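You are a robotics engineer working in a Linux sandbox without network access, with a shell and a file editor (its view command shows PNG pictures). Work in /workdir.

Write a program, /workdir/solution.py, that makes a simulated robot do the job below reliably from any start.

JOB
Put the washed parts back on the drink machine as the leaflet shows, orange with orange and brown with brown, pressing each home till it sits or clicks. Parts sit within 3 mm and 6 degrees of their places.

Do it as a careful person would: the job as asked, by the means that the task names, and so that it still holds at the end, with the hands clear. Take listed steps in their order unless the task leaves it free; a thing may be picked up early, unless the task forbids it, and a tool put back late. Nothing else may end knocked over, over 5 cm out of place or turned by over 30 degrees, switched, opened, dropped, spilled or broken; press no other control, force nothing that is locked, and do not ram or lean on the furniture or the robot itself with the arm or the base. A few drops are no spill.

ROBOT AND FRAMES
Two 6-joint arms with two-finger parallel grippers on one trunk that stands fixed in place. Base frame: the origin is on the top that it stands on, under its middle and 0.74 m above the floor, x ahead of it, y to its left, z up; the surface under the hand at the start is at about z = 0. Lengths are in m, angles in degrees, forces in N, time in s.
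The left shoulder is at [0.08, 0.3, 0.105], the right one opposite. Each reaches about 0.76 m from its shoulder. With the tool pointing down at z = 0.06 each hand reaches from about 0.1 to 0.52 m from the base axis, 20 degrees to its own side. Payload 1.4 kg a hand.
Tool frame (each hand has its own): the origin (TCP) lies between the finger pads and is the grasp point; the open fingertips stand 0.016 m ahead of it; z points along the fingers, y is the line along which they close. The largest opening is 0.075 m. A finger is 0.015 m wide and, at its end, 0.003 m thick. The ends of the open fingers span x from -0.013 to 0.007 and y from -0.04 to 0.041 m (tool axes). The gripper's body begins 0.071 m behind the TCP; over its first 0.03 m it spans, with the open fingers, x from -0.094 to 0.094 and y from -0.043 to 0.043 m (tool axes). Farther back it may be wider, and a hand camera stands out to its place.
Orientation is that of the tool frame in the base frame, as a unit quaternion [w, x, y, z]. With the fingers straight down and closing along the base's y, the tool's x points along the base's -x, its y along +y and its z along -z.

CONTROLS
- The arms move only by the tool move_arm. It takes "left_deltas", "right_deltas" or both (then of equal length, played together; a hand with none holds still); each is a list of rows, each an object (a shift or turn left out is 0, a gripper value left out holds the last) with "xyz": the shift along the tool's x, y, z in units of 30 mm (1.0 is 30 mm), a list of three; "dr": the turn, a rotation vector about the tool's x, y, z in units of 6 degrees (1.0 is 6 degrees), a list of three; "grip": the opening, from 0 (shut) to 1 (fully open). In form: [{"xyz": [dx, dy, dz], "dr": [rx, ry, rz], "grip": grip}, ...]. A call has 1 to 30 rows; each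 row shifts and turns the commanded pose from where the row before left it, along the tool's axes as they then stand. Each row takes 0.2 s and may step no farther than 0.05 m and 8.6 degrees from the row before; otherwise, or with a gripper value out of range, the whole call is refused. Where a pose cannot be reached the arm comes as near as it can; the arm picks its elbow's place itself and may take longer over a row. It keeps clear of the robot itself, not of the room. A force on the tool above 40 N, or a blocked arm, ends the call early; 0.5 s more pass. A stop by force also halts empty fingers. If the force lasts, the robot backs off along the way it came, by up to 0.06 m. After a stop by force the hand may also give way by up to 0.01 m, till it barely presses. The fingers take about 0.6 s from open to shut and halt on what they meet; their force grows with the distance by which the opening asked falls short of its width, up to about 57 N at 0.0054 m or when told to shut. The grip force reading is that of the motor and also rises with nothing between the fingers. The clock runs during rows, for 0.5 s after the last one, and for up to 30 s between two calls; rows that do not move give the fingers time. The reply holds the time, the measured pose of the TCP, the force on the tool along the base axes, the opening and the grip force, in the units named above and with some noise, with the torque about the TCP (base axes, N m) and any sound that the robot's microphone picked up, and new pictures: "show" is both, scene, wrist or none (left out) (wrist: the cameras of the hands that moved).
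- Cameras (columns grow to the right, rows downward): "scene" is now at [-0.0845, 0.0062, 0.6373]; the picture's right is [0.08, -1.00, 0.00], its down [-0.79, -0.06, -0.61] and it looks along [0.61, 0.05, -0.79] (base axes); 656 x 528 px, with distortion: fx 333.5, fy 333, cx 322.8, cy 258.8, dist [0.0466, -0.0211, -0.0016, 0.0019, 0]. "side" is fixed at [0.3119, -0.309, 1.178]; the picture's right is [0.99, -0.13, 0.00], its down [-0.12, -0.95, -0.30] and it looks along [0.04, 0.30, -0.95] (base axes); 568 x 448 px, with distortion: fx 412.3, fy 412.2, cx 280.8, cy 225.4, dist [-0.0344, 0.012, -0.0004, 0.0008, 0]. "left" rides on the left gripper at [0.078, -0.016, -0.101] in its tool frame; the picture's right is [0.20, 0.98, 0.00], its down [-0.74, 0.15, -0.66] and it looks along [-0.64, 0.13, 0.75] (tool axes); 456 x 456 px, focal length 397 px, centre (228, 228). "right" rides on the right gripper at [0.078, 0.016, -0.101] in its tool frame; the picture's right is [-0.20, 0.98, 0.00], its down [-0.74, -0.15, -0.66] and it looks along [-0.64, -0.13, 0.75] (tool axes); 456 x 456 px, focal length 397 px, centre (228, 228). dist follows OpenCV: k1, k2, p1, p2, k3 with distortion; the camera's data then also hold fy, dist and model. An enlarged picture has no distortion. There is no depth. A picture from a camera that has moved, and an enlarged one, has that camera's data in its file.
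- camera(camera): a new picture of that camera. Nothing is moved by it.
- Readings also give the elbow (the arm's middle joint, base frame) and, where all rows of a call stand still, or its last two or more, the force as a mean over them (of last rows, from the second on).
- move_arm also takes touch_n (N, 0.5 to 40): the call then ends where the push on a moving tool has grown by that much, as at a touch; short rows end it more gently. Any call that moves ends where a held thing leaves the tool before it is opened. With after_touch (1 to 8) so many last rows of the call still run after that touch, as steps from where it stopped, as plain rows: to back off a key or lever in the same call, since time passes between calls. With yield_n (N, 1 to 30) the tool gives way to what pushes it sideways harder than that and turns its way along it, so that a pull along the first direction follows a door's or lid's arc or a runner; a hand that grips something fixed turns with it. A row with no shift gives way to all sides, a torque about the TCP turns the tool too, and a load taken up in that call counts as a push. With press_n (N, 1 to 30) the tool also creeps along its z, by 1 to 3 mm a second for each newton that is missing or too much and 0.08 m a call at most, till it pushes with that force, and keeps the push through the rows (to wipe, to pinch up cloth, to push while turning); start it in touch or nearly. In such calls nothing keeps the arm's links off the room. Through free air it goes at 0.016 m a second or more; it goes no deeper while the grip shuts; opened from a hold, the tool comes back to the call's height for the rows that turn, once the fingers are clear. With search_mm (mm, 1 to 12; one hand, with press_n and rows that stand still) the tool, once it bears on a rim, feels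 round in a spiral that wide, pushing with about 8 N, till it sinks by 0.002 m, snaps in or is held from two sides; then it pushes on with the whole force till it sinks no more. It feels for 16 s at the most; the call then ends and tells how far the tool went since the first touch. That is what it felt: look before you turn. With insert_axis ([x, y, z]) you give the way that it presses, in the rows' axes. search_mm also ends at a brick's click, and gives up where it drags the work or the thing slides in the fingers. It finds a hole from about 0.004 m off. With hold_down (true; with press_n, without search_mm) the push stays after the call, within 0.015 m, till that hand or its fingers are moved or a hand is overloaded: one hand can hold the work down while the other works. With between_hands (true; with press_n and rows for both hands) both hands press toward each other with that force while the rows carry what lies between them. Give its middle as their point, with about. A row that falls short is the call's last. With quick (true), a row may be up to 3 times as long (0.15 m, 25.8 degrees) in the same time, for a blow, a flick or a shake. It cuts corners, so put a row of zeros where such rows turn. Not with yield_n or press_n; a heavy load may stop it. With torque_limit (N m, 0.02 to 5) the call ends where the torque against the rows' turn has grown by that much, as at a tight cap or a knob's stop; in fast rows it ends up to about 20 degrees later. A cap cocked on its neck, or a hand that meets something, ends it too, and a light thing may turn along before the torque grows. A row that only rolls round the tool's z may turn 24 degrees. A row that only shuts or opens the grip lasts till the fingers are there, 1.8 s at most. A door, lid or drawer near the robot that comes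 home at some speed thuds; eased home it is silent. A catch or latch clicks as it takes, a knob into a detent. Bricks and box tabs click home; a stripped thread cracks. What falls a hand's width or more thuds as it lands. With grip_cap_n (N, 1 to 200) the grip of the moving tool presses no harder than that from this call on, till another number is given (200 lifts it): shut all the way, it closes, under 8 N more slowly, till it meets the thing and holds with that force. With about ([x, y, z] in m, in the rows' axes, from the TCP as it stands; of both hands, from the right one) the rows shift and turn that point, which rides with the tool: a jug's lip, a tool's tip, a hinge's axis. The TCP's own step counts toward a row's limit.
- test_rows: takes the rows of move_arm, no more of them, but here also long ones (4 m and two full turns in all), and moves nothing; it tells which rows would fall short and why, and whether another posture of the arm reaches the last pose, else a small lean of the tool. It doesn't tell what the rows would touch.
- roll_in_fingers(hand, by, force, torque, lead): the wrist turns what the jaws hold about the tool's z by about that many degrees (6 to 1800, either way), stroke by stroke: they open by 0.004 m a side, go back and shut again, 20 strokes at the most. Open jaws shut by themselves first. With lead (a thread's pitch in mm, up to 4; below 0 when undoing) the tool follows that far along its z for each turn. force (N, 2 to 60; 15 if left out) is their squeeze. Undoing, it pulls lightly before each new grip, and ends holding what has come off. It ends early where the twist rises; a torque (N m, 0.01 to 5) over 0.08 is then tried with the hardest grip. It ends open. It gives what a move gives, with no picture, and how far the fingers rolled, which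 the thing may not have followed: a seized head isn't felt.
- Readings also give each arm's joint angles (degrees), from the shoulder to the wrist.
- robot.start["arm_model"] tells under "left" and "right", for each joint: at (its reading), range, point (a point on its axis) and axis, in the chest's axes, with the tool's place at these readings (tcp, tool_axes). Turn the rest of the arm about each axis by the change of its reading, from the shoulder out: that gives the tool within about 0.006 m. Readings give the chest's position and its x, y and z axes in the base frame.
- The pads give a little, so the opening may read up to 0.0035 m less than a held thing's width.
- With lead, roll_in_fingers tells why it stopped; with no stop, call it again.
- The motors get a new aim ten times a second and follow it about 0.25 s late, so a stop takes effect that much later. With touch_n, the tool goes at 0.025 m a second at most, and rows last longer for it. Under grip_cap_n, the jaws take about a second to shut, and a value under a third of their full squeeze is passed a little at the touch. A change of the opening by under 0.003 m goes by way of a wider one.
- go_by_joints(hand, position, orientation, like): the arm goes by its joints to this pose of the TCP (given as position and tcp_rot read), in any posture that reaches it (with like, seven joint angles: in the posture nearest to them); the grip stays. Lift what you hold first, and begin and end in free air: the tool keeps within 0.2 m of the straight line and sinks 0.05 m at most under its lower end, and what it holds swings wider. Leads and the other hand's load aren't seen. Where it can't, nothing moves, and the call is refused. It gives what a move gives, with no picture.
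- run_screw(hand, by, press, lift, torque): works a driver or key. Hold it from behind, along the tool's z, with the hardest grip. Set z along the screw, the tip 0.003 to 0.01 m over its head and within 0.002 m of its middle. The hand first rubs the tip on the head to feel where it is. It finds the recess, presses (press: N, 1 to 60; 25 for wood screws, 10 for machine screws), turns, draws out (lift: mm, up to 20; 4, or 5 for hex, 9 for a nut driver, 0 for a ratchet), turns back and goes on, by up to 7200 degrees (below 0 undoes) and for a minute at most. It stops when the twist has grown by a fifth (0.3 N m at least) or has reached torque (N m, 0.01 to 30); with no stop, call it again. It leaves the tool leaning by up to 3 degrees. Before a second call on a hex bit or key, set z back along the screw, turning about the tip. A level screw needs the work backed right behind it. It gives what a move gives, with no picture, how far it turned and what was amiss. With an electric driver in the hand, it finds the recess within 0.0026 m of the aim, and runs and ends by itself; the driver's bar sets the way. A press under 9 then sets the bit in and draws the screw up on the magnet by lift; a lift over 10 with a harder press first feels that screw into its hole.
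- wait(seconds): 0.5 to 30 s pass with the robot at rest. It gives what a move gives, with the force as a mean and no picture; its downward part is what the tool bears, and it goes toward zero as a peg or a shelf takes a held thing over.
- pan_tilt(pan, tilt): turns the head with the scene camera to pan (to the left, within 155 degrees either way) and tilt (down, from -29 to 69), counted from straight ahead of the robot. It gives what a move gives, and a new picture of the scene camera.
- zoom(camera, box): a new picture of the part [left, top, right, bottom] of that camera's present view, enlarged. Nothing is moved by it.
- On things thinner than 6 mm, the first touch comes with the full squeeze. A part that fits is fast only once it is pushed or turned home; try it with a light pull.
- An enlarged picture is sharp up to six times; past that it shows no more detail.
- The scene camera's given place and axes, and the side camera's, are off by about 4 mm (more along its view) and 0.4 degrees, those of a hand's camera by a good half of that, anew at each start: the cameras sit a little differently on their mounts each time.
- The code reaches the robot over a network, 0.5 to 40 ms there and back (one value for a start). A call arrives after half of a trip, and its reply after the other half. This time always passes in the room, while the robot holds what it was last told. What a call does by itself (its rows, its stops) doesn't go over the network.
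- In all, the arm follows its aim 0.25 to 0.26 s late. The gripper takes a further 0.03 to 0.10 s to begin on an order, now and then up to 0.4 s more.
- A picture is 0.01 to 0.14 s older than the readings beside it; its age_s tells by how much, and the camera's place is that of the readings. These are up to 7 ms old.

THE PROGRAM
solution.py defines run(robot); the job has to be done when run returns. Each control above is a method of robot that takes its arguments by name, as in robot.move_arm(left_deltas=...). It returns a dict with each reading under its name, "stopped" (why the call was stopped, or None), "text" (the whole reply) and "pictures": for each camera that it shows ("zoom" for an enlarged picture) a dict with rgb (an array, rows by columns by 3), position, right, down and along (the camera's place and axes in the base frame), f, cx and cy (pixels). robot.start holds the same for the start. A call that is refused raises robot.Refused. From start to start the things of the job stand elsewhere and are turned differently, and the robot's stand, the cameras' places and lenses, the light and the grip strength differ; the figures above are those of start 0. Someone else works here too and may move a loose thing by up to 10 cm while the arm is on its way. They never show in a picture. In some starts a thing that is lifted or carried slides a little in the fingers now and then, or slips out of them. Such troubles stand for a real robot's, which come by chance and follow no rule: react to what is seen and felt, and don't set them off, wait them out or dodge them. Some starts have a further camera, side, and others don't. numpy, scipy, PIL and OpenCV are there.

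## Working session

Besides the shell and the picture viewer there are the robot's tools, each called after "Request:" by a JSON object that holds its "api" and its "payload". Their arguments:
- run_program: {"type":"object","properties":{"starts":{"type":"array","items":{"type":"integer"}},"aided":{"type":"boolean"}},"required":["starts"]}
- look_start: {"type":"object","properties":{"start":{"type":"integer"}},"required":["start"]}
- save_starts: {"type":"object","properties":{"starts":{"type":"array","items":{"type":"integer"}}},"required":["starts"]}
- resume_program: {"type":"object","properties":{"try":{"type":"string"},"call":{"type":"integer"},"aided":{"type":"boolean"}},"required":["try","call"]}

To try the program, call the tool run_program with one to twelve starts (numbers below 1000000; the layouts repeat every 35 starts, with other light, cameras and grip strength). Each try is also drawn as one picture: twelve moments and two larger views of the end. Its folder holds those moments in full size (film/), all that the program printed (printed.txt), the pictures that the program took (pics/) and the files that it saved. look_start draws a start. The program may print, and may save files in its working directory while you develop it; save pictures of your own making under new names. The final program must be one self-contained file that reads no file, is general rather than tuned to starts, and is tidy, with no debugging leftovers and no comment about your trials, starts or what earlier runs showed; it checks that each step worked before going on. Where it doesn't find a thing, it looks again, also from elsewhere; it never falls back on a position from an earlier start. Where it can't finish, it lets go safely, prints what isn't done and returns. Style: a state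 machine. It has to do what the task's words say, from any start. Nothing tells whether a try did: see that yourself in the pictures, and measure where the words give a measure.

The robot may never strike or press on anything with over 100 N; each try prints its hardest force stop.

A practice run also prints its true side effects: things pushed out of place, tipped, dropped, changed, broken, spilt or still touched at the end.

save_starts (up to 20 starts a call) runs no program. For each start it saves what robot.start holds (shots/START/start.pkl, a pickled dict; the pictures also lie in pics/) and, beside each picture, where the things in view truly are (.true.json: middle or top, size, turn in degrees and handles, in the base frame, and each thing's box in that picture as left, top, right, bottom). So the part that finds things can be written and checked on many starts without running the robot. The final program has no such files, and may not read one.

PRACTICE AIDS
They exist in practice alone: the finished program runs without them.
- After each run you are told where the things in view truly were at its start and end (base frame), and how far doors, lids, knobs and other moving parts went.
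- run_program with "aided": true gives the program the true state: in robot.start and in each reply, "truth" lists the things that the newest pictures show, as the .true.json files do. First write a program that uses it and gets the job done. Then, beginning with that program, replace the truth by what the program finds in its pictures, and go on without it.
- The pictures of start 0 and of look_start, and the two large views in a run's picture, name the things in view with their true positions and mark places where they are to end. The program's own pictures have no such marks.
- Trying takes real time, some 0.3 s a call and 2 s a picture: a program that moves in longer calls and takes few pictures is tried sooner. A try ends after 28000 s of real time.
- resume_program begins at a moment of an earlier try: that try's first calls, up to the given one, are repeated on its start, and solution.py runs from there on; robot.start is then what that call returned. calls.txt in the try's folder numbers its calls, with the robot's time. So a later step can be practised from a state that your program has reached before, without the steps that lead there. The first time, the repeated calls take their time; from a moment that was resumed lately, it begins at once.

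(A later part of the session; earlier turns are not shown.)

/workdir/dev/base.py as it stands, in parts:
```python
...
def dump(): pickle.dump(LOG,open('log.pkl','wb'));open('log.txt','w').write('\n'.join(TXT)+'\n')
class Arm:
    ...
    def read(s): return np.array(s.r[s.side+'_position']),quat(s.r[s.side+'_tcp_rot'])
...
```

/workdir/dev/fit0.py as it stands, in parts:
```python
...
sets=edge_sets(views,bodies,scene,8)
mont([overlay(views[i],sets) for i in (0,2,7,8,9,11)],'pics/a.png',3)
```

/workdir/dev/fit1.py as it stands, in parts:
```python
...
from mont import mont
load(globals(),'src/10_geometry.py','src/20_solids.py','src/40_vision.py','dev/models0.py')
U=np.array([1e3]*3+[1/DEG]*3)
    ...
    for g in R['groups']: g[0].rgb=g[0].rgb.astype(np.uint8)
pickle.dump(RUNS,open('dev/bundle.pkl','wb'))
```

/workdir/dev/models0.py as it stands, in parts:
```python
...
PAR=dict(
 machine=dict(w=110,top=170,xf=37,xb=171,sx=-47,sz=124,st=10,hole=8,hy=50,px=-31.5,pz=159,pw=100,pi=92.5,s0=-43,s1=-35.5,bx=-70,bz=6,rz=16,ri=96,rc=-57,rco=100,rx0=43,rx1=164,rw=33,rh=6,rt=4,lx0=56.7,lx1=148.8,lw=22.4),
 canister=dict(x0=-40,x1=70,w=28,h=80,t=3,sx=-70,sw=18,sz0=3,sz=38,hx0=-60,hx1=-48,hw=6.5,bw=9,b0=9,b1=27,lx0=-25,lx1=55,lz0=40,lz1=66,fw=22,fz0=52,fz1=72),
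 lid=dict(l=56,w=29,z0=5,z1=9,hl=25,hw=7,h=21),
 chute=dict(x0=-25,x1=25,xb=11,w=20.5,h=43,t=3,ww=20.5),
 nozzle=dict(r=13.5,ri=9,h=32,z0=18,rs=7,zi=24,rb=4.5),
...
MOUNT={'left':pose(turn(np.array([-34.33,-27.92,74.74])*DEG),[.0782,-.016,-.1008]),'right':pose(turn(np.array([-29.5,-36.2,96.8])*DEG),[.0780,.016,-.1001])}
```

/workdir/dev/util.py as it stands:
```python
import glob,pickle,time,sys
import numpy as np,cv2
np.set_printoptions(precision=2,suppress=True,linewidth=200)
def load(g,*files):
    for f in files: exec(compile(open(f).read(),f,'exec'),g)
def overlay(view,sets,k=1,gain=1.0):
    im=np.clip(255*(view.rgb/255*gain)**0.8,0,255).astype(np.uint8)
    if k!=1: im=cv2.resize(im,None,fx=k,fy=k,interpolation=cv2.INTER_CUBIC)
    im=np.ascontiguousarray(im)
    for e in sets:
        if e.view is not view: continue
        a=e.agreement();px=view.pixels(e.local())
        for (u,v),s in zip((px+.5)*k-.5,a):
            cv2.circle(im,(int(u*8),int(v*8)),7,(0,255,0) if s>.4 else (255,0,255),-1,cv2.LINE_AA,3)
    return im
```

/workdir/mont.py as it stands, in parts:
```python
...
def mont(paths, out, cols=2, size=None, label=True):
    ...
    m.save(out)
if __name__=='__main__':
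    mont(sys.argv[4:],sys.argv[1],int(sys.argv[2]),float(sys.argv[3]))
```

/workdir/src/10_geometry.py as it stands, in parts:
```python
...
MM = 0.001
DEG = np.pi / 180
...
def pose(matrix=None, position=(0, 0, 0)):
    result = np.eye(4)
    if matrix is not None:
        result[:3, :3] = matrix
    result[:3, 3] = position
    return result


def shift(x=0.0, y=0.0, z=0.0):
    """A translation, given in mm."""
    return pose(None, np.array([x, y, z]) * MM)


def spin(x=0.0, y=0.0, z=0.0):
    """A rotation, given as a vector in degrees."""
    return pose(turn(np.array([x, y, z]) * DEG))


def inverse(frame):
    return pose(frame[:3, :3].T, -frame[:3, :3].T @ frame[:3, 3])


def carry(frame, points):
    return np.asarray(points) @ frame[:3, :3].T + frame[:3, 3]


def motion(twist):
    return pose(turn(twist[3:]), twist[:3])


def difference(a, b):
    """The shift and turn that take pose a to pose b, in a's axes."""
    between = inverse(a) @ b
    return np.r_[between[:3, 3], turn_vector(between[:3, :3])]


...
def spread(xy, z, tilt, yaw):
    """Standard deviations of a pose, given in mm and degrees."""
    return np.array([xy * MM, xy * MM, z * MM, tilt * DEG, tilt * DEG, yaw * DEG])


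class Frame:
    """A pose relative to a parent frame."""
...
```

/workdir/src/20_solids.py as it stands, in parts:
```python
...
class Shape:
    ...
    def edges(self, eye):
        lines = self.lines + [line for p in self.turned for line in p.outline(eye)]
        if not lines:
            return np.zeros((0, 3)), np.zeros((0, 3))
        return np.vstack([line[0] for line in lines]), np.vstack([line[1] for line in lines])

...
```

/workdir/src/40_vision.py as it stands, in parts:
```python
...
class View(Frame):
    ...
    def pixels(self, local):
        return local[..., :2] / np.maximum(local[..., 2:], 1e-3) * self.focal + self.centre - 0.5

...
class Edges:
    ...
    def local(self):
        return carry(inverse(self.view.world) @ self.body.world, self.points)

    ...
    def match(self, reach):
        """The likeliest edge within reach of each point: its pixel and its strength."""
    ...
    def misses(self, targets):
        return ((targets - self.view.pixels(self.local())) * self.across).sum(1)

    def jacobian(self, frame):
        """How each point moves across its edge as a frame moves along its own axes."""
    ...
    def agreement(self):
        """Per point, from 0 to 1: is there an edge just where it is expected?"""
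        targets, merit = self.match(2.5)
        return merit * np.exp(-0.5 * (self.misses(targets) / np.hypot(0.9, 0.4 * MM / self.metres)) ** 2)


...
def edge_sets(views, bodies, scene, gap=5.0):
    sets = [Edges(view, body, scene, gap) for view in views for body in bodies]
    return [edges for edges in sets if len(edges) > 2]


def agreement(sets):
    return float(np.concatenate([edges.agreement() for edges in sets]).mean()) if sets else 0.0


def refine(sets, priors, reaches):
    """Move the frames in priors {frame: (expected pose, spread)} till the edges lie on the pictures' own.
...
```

```bash
cd /workdir
cat > dev/fit2.py <<'EOF'
import sys,os,copy;sys.path[:0]=['dev','.']
from util import *
from mont import mont
load(globals(),'src/10_geometry.py','src/20_solids.py','src/40_vision.py','dev/models0.py')
U=np.array([1e3]*3+[1/DEG]*3)
RUNS=pickle.load(open('dev/bundle.pkl','rb'))
for k in PAR:
    if k not in('machine','matL','matR','stands','finger'): PAR[k].update(ox=0.,oy=0.,oz=0.)
PAR0=copy.deepcopy(PAR)
if os.path.exists('dev/par.pkl'):
    for k,d in pickle.load(open('dev/par.pkl','rb')).items(): PAR[k].update({a:b for a,b in d.items() if a in PAR[k]})
exec(open('dev/fix.py').read())
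_mk=make
def make(kind,tint):
    S=_mk(kind,tint);d=PAR[kind]
    S.off=np.array([d['ox'],d['oy']*(-1 if tint==BROWN else 1),d['oz']])*MM if 'ox' in d else np.zeros(3)
    return S
keys=[(k,a) for k in PAR for a in PAR[k] if (k,a) not in FIX];KI={k:i for i,k in enumerate(keys)};NP=len(keys)
for R in RUNS:
    R['bodies']=[b for b in R['B'].values() if hasattr(b,'kind')]+[b for g in R['groups'] for b in getattr(g[0],'G',[])[1:]]
    R.setdefault('eyes',{h:Frame(np.eye(4)) for h in MOUNT})
    for b in R['bodies']:
        if not hasattr(b,'base'): b.base=b.local
    for g in R['groups']: g[0].rgb=g[0].rgb.astype(np.float32)
def rebuild():
    C={}
    for R in RUNS:
        for b in R['bodies']:
            if (b.kind,b.tint) not in C: C[b.kind,b.tint]=make(b.kind,b.tint)
            b.shape=C[b.kind,b.tint]
            if b not in R['pri'] and b.kind!='finger': b.local=b.base@pose(None,b.shape.off)
    D={}
    for (kind,tint),S in C.items():
        D[kind,tint]=[]
        for k,a in keys:
            if k==kind or(k=='stands' and kind[:3]=='mat'):
                PAR[k][a]+=1e-3;D[kind,tint].append((KI[k,a],make(kind,tint)));PAR[k][a]-=1e-3
    return D
def step(reach,wrist):
    D=rebuild();Hs=np.zeros((NP,NP));gs=np.zeros(NP);back=[];ag=[]
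    for R in RUNS:
        fr=list(R['pri'])+list(R['eyes'].values());pri={**R['pri'],**{e:(np.eye(4),spread(1.5,1.5,.2,.2)) for e in R['eyes'].values()}};n=6*len(fr);H=np.zeros((n+NP,n+NP));g=np.zeros(n+NP)
        st=np.concatenate([pri[f][1] for f in fr])**-2.;H[range(n),range(n)]=st;g[:n]=st*np.concatenate([difference(f.local,pri[f][0]) for f in fr])
        for v,bodies,scene in R['groups']:
            w=hasattr(v,'G')
            if w:
                if not wrist: continue
                v.hand.local=R['eyes'][v.side].local@inverse(MOUNT[v.side])
            sets=edge_sets([v],bodies+(v.G[1:] if w else []),scene,7 if w else 10)
            a=agreement([e for e in sets if e.body.kind!='finger']);ag.append(a)
            for e in sets:
                if w and a<.45 and e.body.kind!='finger': continue
                tg,merit=e.match(reach);miss=e.misses(tg);noise=np.hypot(.6,.2*MM/e.metres)
                wt=merit/(1+(miss/np.maximum(noise,reach/3))**2)**2/noise**2/3
                Jm=np.zeros((len(e),n+NP))
                for i,f in enumerate(fr[:-2]): Jm[:,6*i:6*i+6]=e.jacobian(f)
                if e.body.kind=='finger':
                    i=fr.index(R['eyes'][v.side]);t=Frame(R['eyes'][v.side].local,v.parent);old=v.hand.parent,v.hand.local;v.hand.parent=t;v.hand.local=inverse(MOUNT[v.side]);Jm[:,6*i:6*i+6]=e.jacobian(t);v.hand.parent,v.hand.local=old
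                T=inverse(v.world)@e.body.world;eye=inverse(T)[:3,3];p0=v.pixels(e.local());N=len(e.body.shape.edges(eye)[0])
                for i,S in D[e.body.kind,e.body.tint]:
                    P=S.edges(eye)[0]
                    if len(P)!=N: continue
                    d=((v.pixels(carry(T,P[e.index]+S.off-e.body.shape.off))-p0)*e.across).sum(1)/1e-3
                    if abs(d).max()<100: Jm[:,n+i]=d
                u=np.flatnonzero(abs(Jm).max(0)>0);Jm=Jm[:,u];H[np.ix_(u,u)]+=Jm.T@(Jm*wt[:,None]);g[u]+=Jm.T@(wt*miss)
            v.slopes={}
        Hi=np.linalg.inv(H[:n,:n]);Hs+=H[n:,n:]-H[n:,:n]@Hi@H[:n,n:];gs+=g[n:]-H[n:,:n]@Hi@g[:n];back.append((fr,Hi,H[:n,n:],g[:n]))
    sig=np.array([.4 if a in('ox','oy','oz') else 3. for k,a in keys]);Hs+=np.diag(sig**-2);gs+=sig**-2*np.array([PAR0[k][a]-PAR[k][a] for k,a in keys])
    d=np.linalg.solve(Hs,gs)
    for (k,a),x in zip(keys,d): PAR[k][a]+=x
    for fr,Hi,Hx,g in back:
        for f,s in zip(fr,(Hi@(g-Hx@d)).reshape(-1,6)): f.local=f.local@motion(s)
    print(reach,'agree %.3f'%np.mean(ag),'step %.2f'%abs(d).max(),flush=True);return np.sqrt(np.diag(np.linalg.inv(Hs)))
def rewrist():
    rebuild()
    for R in RUNS:
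        for v,bodies,scene in R['groups']:
            if not hasattr(v,'G'): continue
            eye=v.parent;best=None;e1=eye.local
            for dy in ((0,0,0),(8,0,0),(-8,0,0),(0,8,0),(0,-8,0),(0,0,8),(0,0,-8)):
                c=shift(z=250);eye.local=e1@shift(*dy)@spin(dy[1]*.23,-dy[0]*.23,0);sets=edge_sets([v],bodies,scene,8);refine(sets,{eye:R['pri'][eye]},(8,6,4,3,3));a=agreement(sets)
                if best is None or a>best[0]: best=(a,eye.local)
                if a>.68: break
            eye.local=best[1];v.slopes={}
if __name__=='__main__':
    for a in sys.argv[1:]:
        if a=='r': rewrist()
        else: sd=step(float(a.rstrip('w')),a[-1]=='w')
    rebuild()
    for k in PAR: print(k,' '.join('%s=%.1f%s'%(a,x,'!' if (k,a) in FIX else '?' if sd[KI[k,a]]>.4 else '') for a,x in PAR[k].items()))
    pickle.dump(PAR,open('dev/par.pkl','wb'))
    for R in RUNS:
        for g in R['groups']: g[0].rgb=g[0].rgb.astype(np.uint8)
    pickle.dump(RUNS,open('dev/bundle.pkl','wb'))
EOF
cat > dev/fix.py <<'EOF'
FIX={('machine','hy'):50,('canister','w'):28,('canister','h'):80,('canister','sx'):-70,('pan','w'):95,('pan','l'):47.5,('grille','w'):91,('panel','l'):100,('matL','t'):8,('matR','t'):8,('finger','tz'):16,('chute','x0'):-25,('auger','x0'):-75.5,('canister','oz'):0,('pan','oz'):0,('grille','oz'):0,('chute','oz'):0,('lid','oz'):0,('panel','oz'):0,('trap','oz'):0,('funnel','oz'):0,('nozzle','oz'):0}
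for (k,a),x in FIX.items(): PAR[k][a]=x
EOF
time python3 dev/fit2.py 9 7 6 5 4 r 6w 5w 4w 3w
```

```text
9.0 agree 0.570 step 6.46
7.0 agree 0.698 step 3.26
6.0 agree 0.729 step 3.70
5.0 agree 0.735 step 1.71
4.0 agree 0.744 step 1.71
6.0 agree 0.506 step 1.73
5.0 agree 0.480 step 3.61
4.0 agree 0.482 step 1.73
3.0 agree 0.484 step 2.46
machine w=109.8 top=171.1 xf=36.4 xb=169.7 sx=-46.0 sz=123.6 st=9.5 hole=7.6 hy=50.0! px=-30.8 pz=159.4 pw=100.9 pi=94.3 s0=-41.6 s1=-35.3 bx=-69.6 bz=8.4 rz=18.4 ri=95.9 rc=-56.7 rco=101.0 rx0=41.8 rx1=160.7 rw=32.3 rh=6.5 rt=3.2 lx0=56.1 lx1=146.6 lw=22.0 pz0=30.0? pz1=105.0? pww=95.0? steelx=36.8?
canister x0=-40.2 x1=69.4 w=28.0! h=80.0! t=2.9 sx=-70.0! sw=16.7 sz0=1.1 sz=41.2 hx0=-60.7 hx1=-48.5 hw=6.8 bw=8.6 b0=9.2 b1=30.1 lx0=-25.4 lx1=54.9 lz0=40.0 lz1=68.3 fw=22.1 fz0=55.3 fz1=74.1 ox=0.1 oy=-0.1 oz=0.0!
lid l=55.8 w=28.7 z0=0.4 z1=8.3 hl=23.9 hw=6.8 h=19.1 ox=0.0 oy=0.2 oz=0.0!
chute x0=-25.0! x1=24.7 xb=10.6 w=20.4 h=42.8 t=4.2 ww=20.1 ox=0.1 oy=0.0 oz=0.0!
nozzle r=13.3 ri=9.2 h=31.7 z0=20.6 rs=7.0? zi=22.9 rb=4.0 ox=-0.1 oy=0.0 oz=0.0!
funnel r=26.9 ri=23.6 h=36.8 z0=22.8 rs=8.0? zs=9.0? zi=22.6 rb=5.0? zb=12.0? ox=-0.0 oy=-0.0 oz=0.0!
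trap r=26.9 ri=14.3 h=14.7 z0=0.3 rt=26.9 zt=14.7 ox=0.0 oy=-0.1 oz=0.0!
auger x0=-75.5! x1=-54.2 r=7.4 rt=2.4 xt=64.7 rtb=7.1 ox=0.3 oy=-0.1 oz=0.2
pan l=47.5! w=95.0! h=17.2 t=2.4 f=2.5 lz=10.4 lw=84.5 ox=0.3 oy=0.2 oz=0.0!
grille l=43.5 w=91.0! t=3.1 fl=35.9 fw=1.3 h=20.8 sl=33.5 sw=1.7 s0=15.2 sp=11.3 fx=0.2 ox=-0.0 oy=-0.1 oz=0.0!
panel l=100.0! w=2.5 h=54.8 dx=49.2? dz=34.9? dr=19.4? ox=0.0 oy=-0.0 oz=0.0!
matL x0=-180.0 x1=191.8 y0=-133.1 y1=156.4 t=8.0!
matR x0=-180.1 x1=189.2 y0=-156.4 y1=132.8 t=8.0!
stands nw=13.3 nz=28.4 fw=15.3 fz=21.7? a0=-39.8 a1=40.1 al=3.9 ao=12.3 ai=8.5 az=22.8 ab=12.8 pl=106.8 pw=8.9 pz=24.0
finger tz=16.0! tx0=-7.3? tx1=5.0? ty=2.1 kz=-13.2 kx0=-31.0? kx1=5.9? ky=6.8 ky0=0.4 mz=-56.5? mx0=-67.6? mx1=6.7? my=24.2? my0=2.5
real	5m1.472s
user	6m39.354s
sys	0m9.268s
```

```bash
cd /workdir; cat > dev/show2.py <<'EOF'
import sys;sys.path[:0]=['dev','.']
args=sys.argv[1:];sys.argv=['x']
exec(open('dev/fit2.py').read().split("if __name__")[0]);rebuild()
ims=[]
for a in args:
    if a=='list':
        for i,R in enumerate(RUNS): print(i,[(j,round(agreement(edge_sets([g[0]],g[1],g[2],8)),2)) for j,g in enumerate(R['groups']) if hasattr(g[0],'G')],[difference(np.eye(4),e.local)*U for e in R['eyes'].values()])
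        continue
    i,j=map(int,a.split(':'));v,b,s=RUNS[i]['groups'][j]
    ims.append(overlay(v,edge_sets([v],b+getattr(v,'G',[0])[1:],s,5),1.4 if hasattr(v,'G') else 1))
mont(ims,'pics/a.png',3)
EOF
python3 dev/show2.py list 0:23 0:26 1:22 2:16 3:20 3:21
```

```text
0 [(23, 0.09), (24, 0.08), (25, 0.11), (26, 0.1), (27, 0.16), (28, 0.08), (29, 0.14), (30, 0.1), (31, 0.1), (32, 0.05), (33, 0.06), (34, 0.11)] [array([-0.26,  0.99, -1.23,  0.01,  0.21,  0.12]), array([ 0.08,  0.29,  1.49, -0.  ,  0.03, -0.04])]
1 [(16, 0.11), (17, 0.12), (18, 0.11), (19, 0.11), (20, 0.18), (21, 0.14), (22, 0.12), (23, 0.13), (24, 0.12), (25, 0.1), (26, 0.08), (27, 0.08), (28, 0.11), (29, 0.11)] [array([ 0.41,  0.45, -0.34, -0.24,  0.08, -0.14]), array([ 0.51,  1.16, -2.74, -0.04, -0.17,  0.03])]
2 [(16, 0.15), (17, 0.17), (18, 0.16), (19, 0.16), (20, 0.12), (21, 0.09), (22, 0.07), (23, 0.07), (24, 0.05), (25, 0.07), (26, 0.1), (27, 0.13), (28, 0.13)] [array([-0.63,  0.71, -0.73, -0.24,  0.12,  0.19]), array([-0.29,  0.12, -1.23,  0.09,  0.26, -0.23])]
3 [(16, 0.15), (17, 0.14), (18, 0.13), (19, 0.14), (20, 0.17), (21, 0.14), (22, 0.15), (23, 0.15), (24, 0.15), (25, 0.15), (26, 0.12), (27, 0.18), (28, 0.12), (29, 0.11)] [array([ 0.78,  0.86, -1.29,  0.08, -0.15,  0.04]), array([ 0.01, -0.06, -1.72,  0.12,  0.21, -0.02])]
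```

View /workdir/pics/a.png

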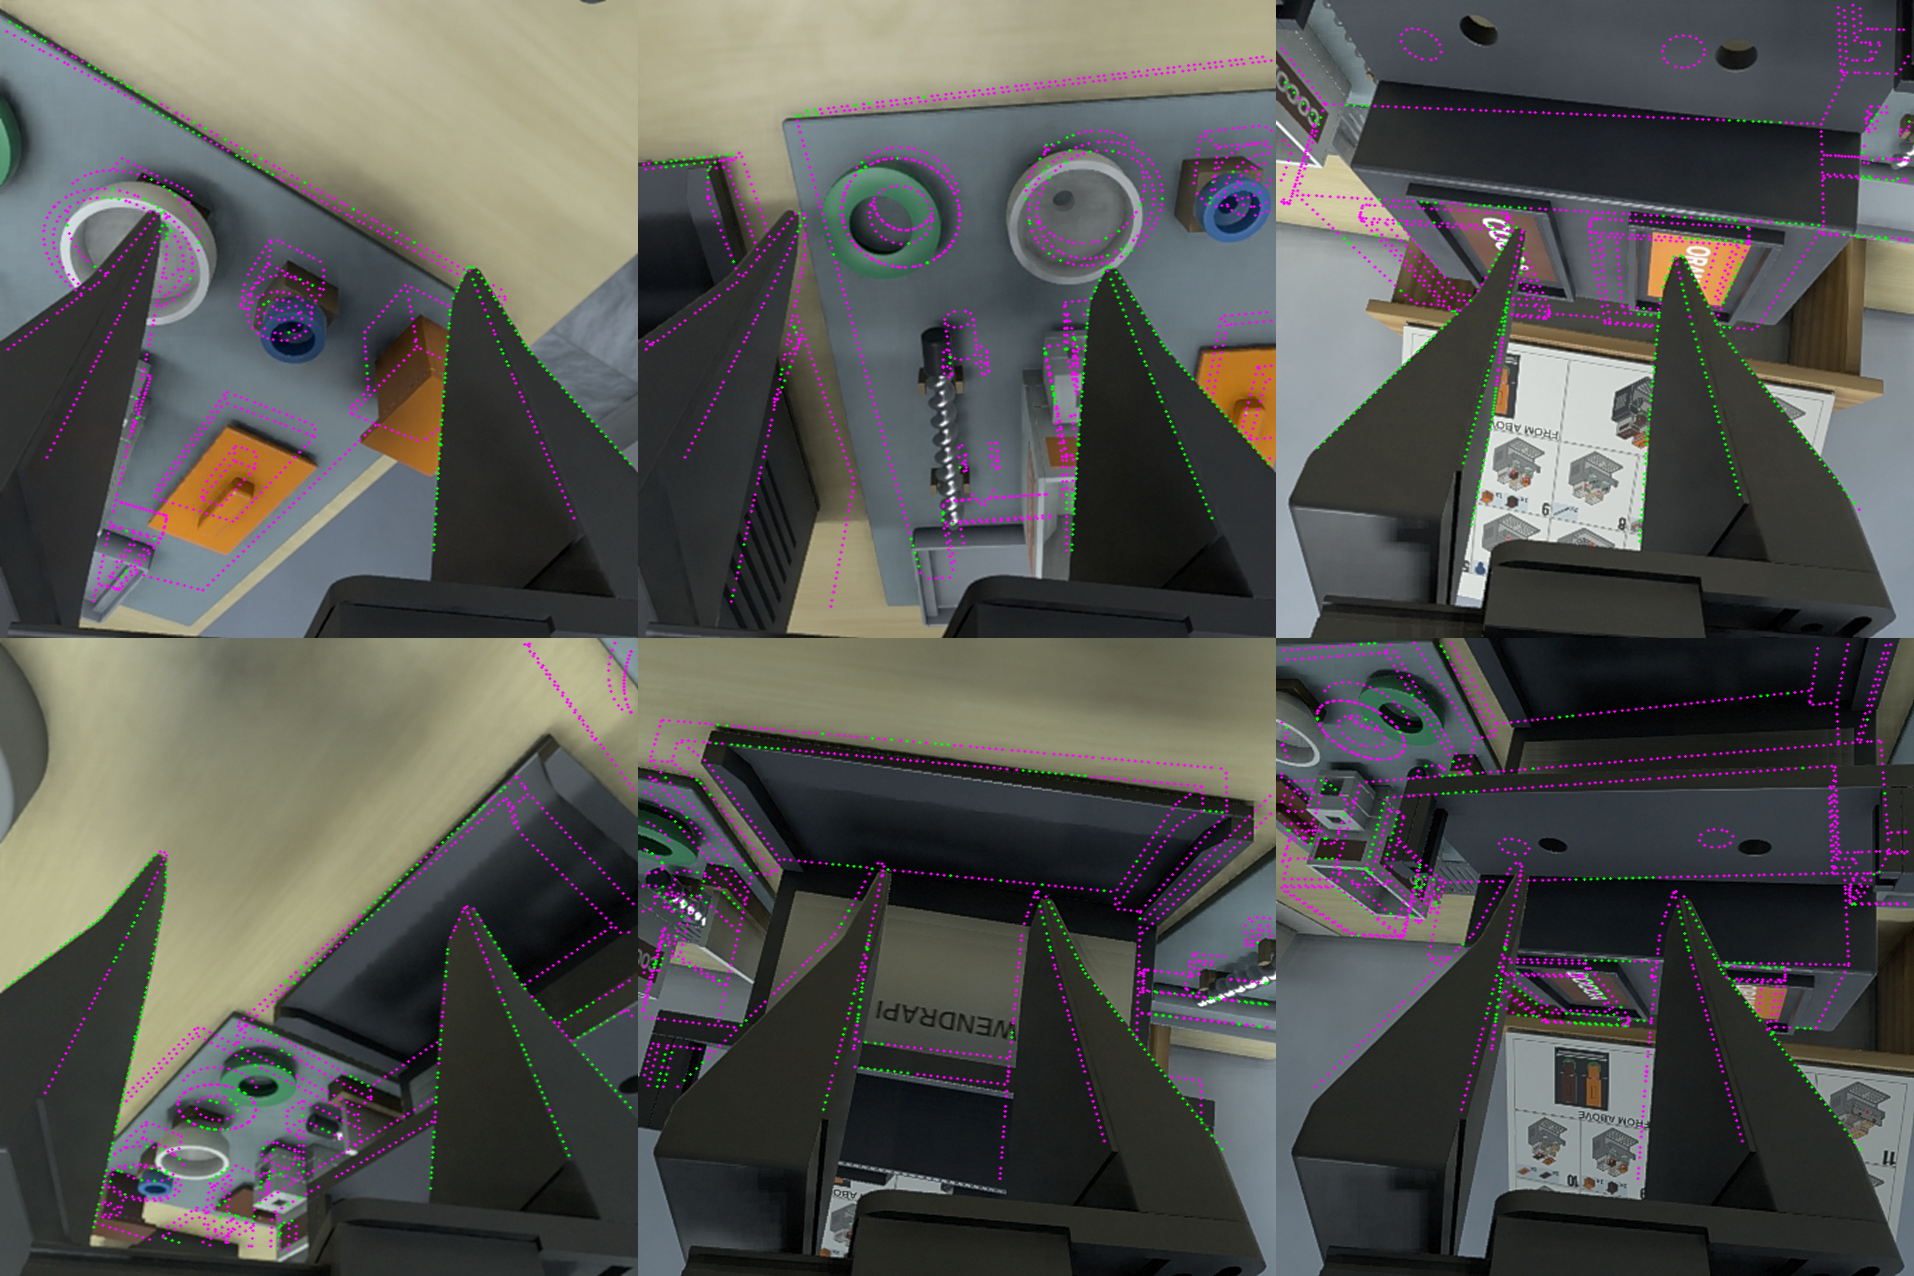

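```bash
cd /workdir; ls; ls src dev runs; wc -l src/* dev/*.py
```

```text
dev
mont.py
pics
runs
shots
solution.py
src
start0
dev:
base.py
bundle.pkl
fit0.py
fit1.py
fit2.py
fix.py
kin.py
models0.py
par.pkl
show2.py
tri.py
util.py

runs:
001_start0
003_start0
004_start0
005_start0
006_start12
006_start14
006_start16

src:
10_geometry.py
20_solids.py
40_vision.py
  102 src/10_geometry.py
  159 src/20_solids.py
  203 src/40_vision.py
   51 dev/base.py
   21 dev/fit0.py
   49 dev/fit1.py
   94 dev/fit2.py
    2 dev/fix.py
   32 dev/kin.py
   78 dev/models0.py
   11 dev/show2.py
   13 dev/tri.py
   15 dev/util.py
  830 total
```

```bash
cd /workdir; cat src/10_geometry.py src/20_solids.py
```

```text
import cv2
import numpy as np
from scipy.spatial import ConvexHull
from scipy.spatial.transform import Rotation

MM = 0.001
DEG = np.pi / 180


# --------------------------------------------------------------------------
# Rigid motions
# --------------------------------------------------------------------------

def turn(vector):
    """Rotation matrix of a rotation vector."""
    return cv2.Rodrigues(np.asarray(vector, float).reshape(3, 1))[0]


def turn_vector(matrix):
    return Rotation.from_matrix(matrix).as_rotvec()


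def pose(matrix=None, position=(0, 0, 0)):
    result = np.eye(4)
    if matrix is not None:
        result[:3, :3] = matrix
    result[:3, 3] = position
    return result


def shift(x=0.0, y=0.0, z=0.0):
    """A translation, given in mm."""
    return pose(None, np.array([x, y, z]) * MM)


def spin(x=0.0, y=0.0, z=0.0):
    """A rotation, given as a vector in degrees."""
    return pose(turn(np.array([x, y, z]) * DEG))


def inverse(frame):
    return pose(frame[:3, :3].T, -frame[:3, :3].T @ frame[:3, 3])


def carry(frame, points):
    return np.asarray(points) @ frame[:3, :3].T + frame[:3, 3]


def motion(twist):
    return pose(turn(twist[3:]), twist[:3])


def difference(a, b):
    """The shift and turn that take pose a to pose b, in a's axes."""
    between = inverse(a) @ b
    return np.r_[between[:3, 3], turn_vector(between[:3, :3])]


def blend(a, b, share):
    return a @ motion(difference(a, b) * share)


def heading(frame):
    return np.arctan2(frame[1, 0], frame[0, 0]) / DEG


def lean(frame):
    return np.arccos(np.clip(frame[2, 2], -1, 1)) / DEG


def unit(vectors):
    return vectors / np.maximum(np.linalg.norm(vectors, axis=-1, keepdims=True), 1e-12)


def spread(xy, z, tilt, yaw):
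    """Standard deviations of a pose, given in mm and degrees."""
    return np.array([xy * MM, xy * MM, z * MM, tilt * DEG, tilt * DEG, yaw * DEG])


class Frame:
    """A pose relative to a parent frame."""

    def __init__(self, local=None, parent=None):
        self.local = np.eye(4) if local is None else local
        self.parent = parent

    @property
    def world(self):
        return self.local if self.parent is None else self.parent.world @ self.local

    def put(self, world):
        self.local = world if self.parent is None else inverse(self.parent.world) @ world

    def attach(self, parent):
        world = self.world
        self.parent = parent
        self.put(world)

    def rides_on(self, other):
        return self is other or (self.parent is not None and self.parent.rides_on(other))


# --------------------------------------------------------------------------
# Solids: what a ray meets, and where the edges run (measures in mm)
# --------------------------------------------------------------------------

EDGE_STEP = 1.237 * MM
FAR = 9.0
UNKNOWN = (-1, -1, -1)
AXES = {"z": np.eye(3), "x": turn([0, 90 * DEG, 0]), "y": turn([-90 * DEG, 0, 0])}


def along_line(a, b):
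    count = int(np.linalg.norm(b - a) / EDGE_STEP) + 1
    share = (np.arange(count)[:, None] + 0.5) / count
    return a + (b - a) * share, np.tile(unit(b - a), (count, 1))


class Block:
    """A convex piece; a plain one hides what is behind it but shows no edges."""

    def __init__(self, corners, colour, plain=False):
        self.corners = np.asarray(corners, float) * MM
        self.colour = colour
        hull = ConvexHull(self.corners)
        planes = hull.equations
        self.planes = planes[np.unique(planes.round(6), axis=0, return_index=True)[1]]
        creases = {tuple(sorted(set(hull.simplices[i]) & set(hull.simplices[j])))
                   for i, beside in enumerate(hull.neighbors) for j in beside
                   if planes[i, :3] @ planes[j, :3] < 0.97}
        self.lines = [] if plain else [along_line(*self.corners[list(ends)])
                                       for ends in sorted(creases)]


def box(xs, ys, zs, colour, plain=False):
    return Block([(x, y, z) for x in xs for y in ys for z in zs], colour, plain)


class Turned:
    """A piece turned about an axis from a profile of (radius, height) points."""

    def __init__(self, profile, colour, at=(0, 0, 0), axis="z", plain=False):
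        self.profile = np.asarray(profile, float) * MM
        self.colour = colour
        self.plain = plain
        self.place = pose(AXES[axis], np.asarray(at) * MM)
        radius, heights = self.profile[:, 0].max(), self.profile[:, 1]
        self.corners = carry(self.place, [(x, y, z) for x in (-radius, radius) for y in (-radius, radius)
                                          for z in (heights.min(), heights.max())])
        self.lines = [] if plain else [self.circle(r, h) for r, h in self.profile if r > 0]

    def circle(self, radius, height):
        angle = np.linspace(0, 2 * np.pi, int(2 * np.pi * radius / EDGE_STEP) + 1, endpoint=False)
        cos, sin, zero = np.cos(angle), np.sin(angle), np.zeros_like(angle)
        return (carry(self.place, np.c_[radius * cos, radius * sin, zero + height]),
                np.c_[-sin, cos, zero] @ self.place[:3, :3].T)

    def outline(self, eye):
        """The lines along which the sides turn away from the eye."""
        x, y, z = carry(inverse(self.place), eye)
        lines = []
        for (r0, h0), (r1, h1) in zip(self.profile, self.profile[1:]):
            if self.plain or h0 == h1:
                continue
            ratio = (r0 + (r1 - r0) * (z - h0) / (h1 - h0)) / np.hypot(x, y)
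            for side in (-1, 1) if abs(ratio) < 1 else ():
                angle = np.arctan2(y, x) + side * np.arccos(ratio)
                ends = [(r * np.cos(angle), r * np.sin(angle), h) for r, h in ((r0, h0), (r1, h1))]
                lines.append(along_line(*carry(self.place, ends)))
        return lines

    def cast(self, eye, rays):
        origin, ways = carry(inverse(self.place), eye), rays @ self.place[:3, :3]
        best, normal = np.full(len(rays), FAR), np.zeros((len(rays), 3))
        for (r0, h0), (r1, h1) in zip(self.profile, self.profile[1:]):
            if h0 == h1:
                roots = [(h0 - origin[2]) / ways[:, 2]]
            else:
                slope = (r1 - r0) / (h1 - h0)
                radius = r0 + slope * (origin[2] - h0)
                a = ways[:, 0] ** 2 + ways[:, 1] ** 2 - (slope * ways[:, 2]) ** 2
                b = ways[:, :2] @ origin[:2] - radius * slope * ways[:, 2]
                root = np.sqrt(b * b - a * (origin[:2] @ origin[:2] - radius ** 2))
                roots = [(-b - root) / a, (-b + root) / a]
            for depth in roots:
                point = origin + ways * depth[:, None]
                reach = np.hypot(point[:, 0], point[:, 1])
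                within = (reach - r0) * (reach - r1) if h0 == h1 else (point[:, 2] - h0) * (point[:, 2] - h1)
                hit = (within <= 0) & (depth > 0) & (depth < best)
                best[hit] = depth[hit]
                normal[hit] = np.c_[point[hit, :2] / reach[hit, None] * (h1 - h0), np.full(hit.sum(), r0 - r1)]
        return best, unit(normal) @ self.place[:3, :3].T


class Shape:
    def __init__(self, *pieces):
        self.blocks = [p for p in pieces if isinstance(p, Block)]
        self.turned = [p for p in pieces if isinstance(p, Turned)]
        self.lines = [line for p in pieces for line in p.lines]
        corners = np.vstack([p.corners for p in pieces])
        self.low, self.high = corners.min(0), corners.max(0)
        self.middle = (self.low + self.high) / 2
        if self.blocks:
            most = max(len(b.planes) for b in self.blocks)
            self.planes = np.array([np.resize(b.planes, (most, 4)) for b in self.blocks])
            self.colours = np.array([b.colour for b in self.blocks], float)

    def edges(self, eye):
        lines = self.lines + [line for p in self.turned for line in p.outline(eye)]
        if not lines:
            return np.zeros((0, 3)), np.zeros((0, 3))
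        return np.vstack([line[0] for line in lines]), np.vstack([line[1] for line in lines])

    def cast(self, eye, rays):
        """Which rays come near, and the depth, normal and colour of what each meets first."""
        ends = (np.array([self.low - MM, self.high + MM]) - eye)[:, None] / rays
        near = np.flatnonzero(ends.max(0).min(1) > np.maximum(ends.min(0).max(1), 0))
        rays = rays[near]
        depth, normal, colour = np.full(len(near), FAR), np.zeros((len(near), 3)), np.zeros((len(near), 3))
        if self.blocks and len(near):
            slope = (rays @ self.planes[..., :3].reshape(-1, 3).T).reshape(len(near), *self.planes.shape[:2])
            cross = -(self.planes[..., :3] @ eye + self.planes[..., 3]) / slope
            entry = np.where(slope < 0, cross, -FAR)
            enter = entry.max(2)
            enter[(enter > np.where(slope >= 0, cross, FAR).min(2)) | (enter <= 0)] = FAR
            rows, first = np.arange(len(near)), enter.argmin(1)
            depth, colour = enter[rows, first], self.colours[first]
            normal = self.planes[first, entry[rows, first].argmax(1), :3]
        for piece in self.turned if len(near) else ():
            other, facing = piece.cast(eye, rays)
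            hit = other < depth
            depth[hit], normal[hit], colour[hit] = other[hit], facing[hit], piece.colour
        return near, depth, normal, colour


class Body(Frame):
    def __init__(self, name, shape, local=None, parent=None):
        super().__init__(local, parent)
        self.name = name
        self.shape = shape

    @property
    def middle(self):
        return carry(self.world, self.shape.middle)


def trace(bodies, eye, rays):
    """Depth, normal and colour of the first surface along each ray."""
    depth = np.full(len(rays), FAR)
    normal = np.tile([0.0, 0.0, 1.0], (len(rays), 1))
    colour = np.full((len(rays), 3), -1.0)
    with np.errstate(divide="ignore", invalid="ignore"):
        for body in bodies:
            place = body.world
            near, other, facing, tint = body.shape.cast(carry(inverse(place), eye), rays @ place[:3, :3])
            hit = other < depth[near]
            index = near[hit]
            depth[index], normal[index], colour[index] = other[hit], facing[hit] @ place[:3, :3].T, tint[hit]
    return depth, normal * -np.sign((normal * rays).sum(1))[:, None], colour
```

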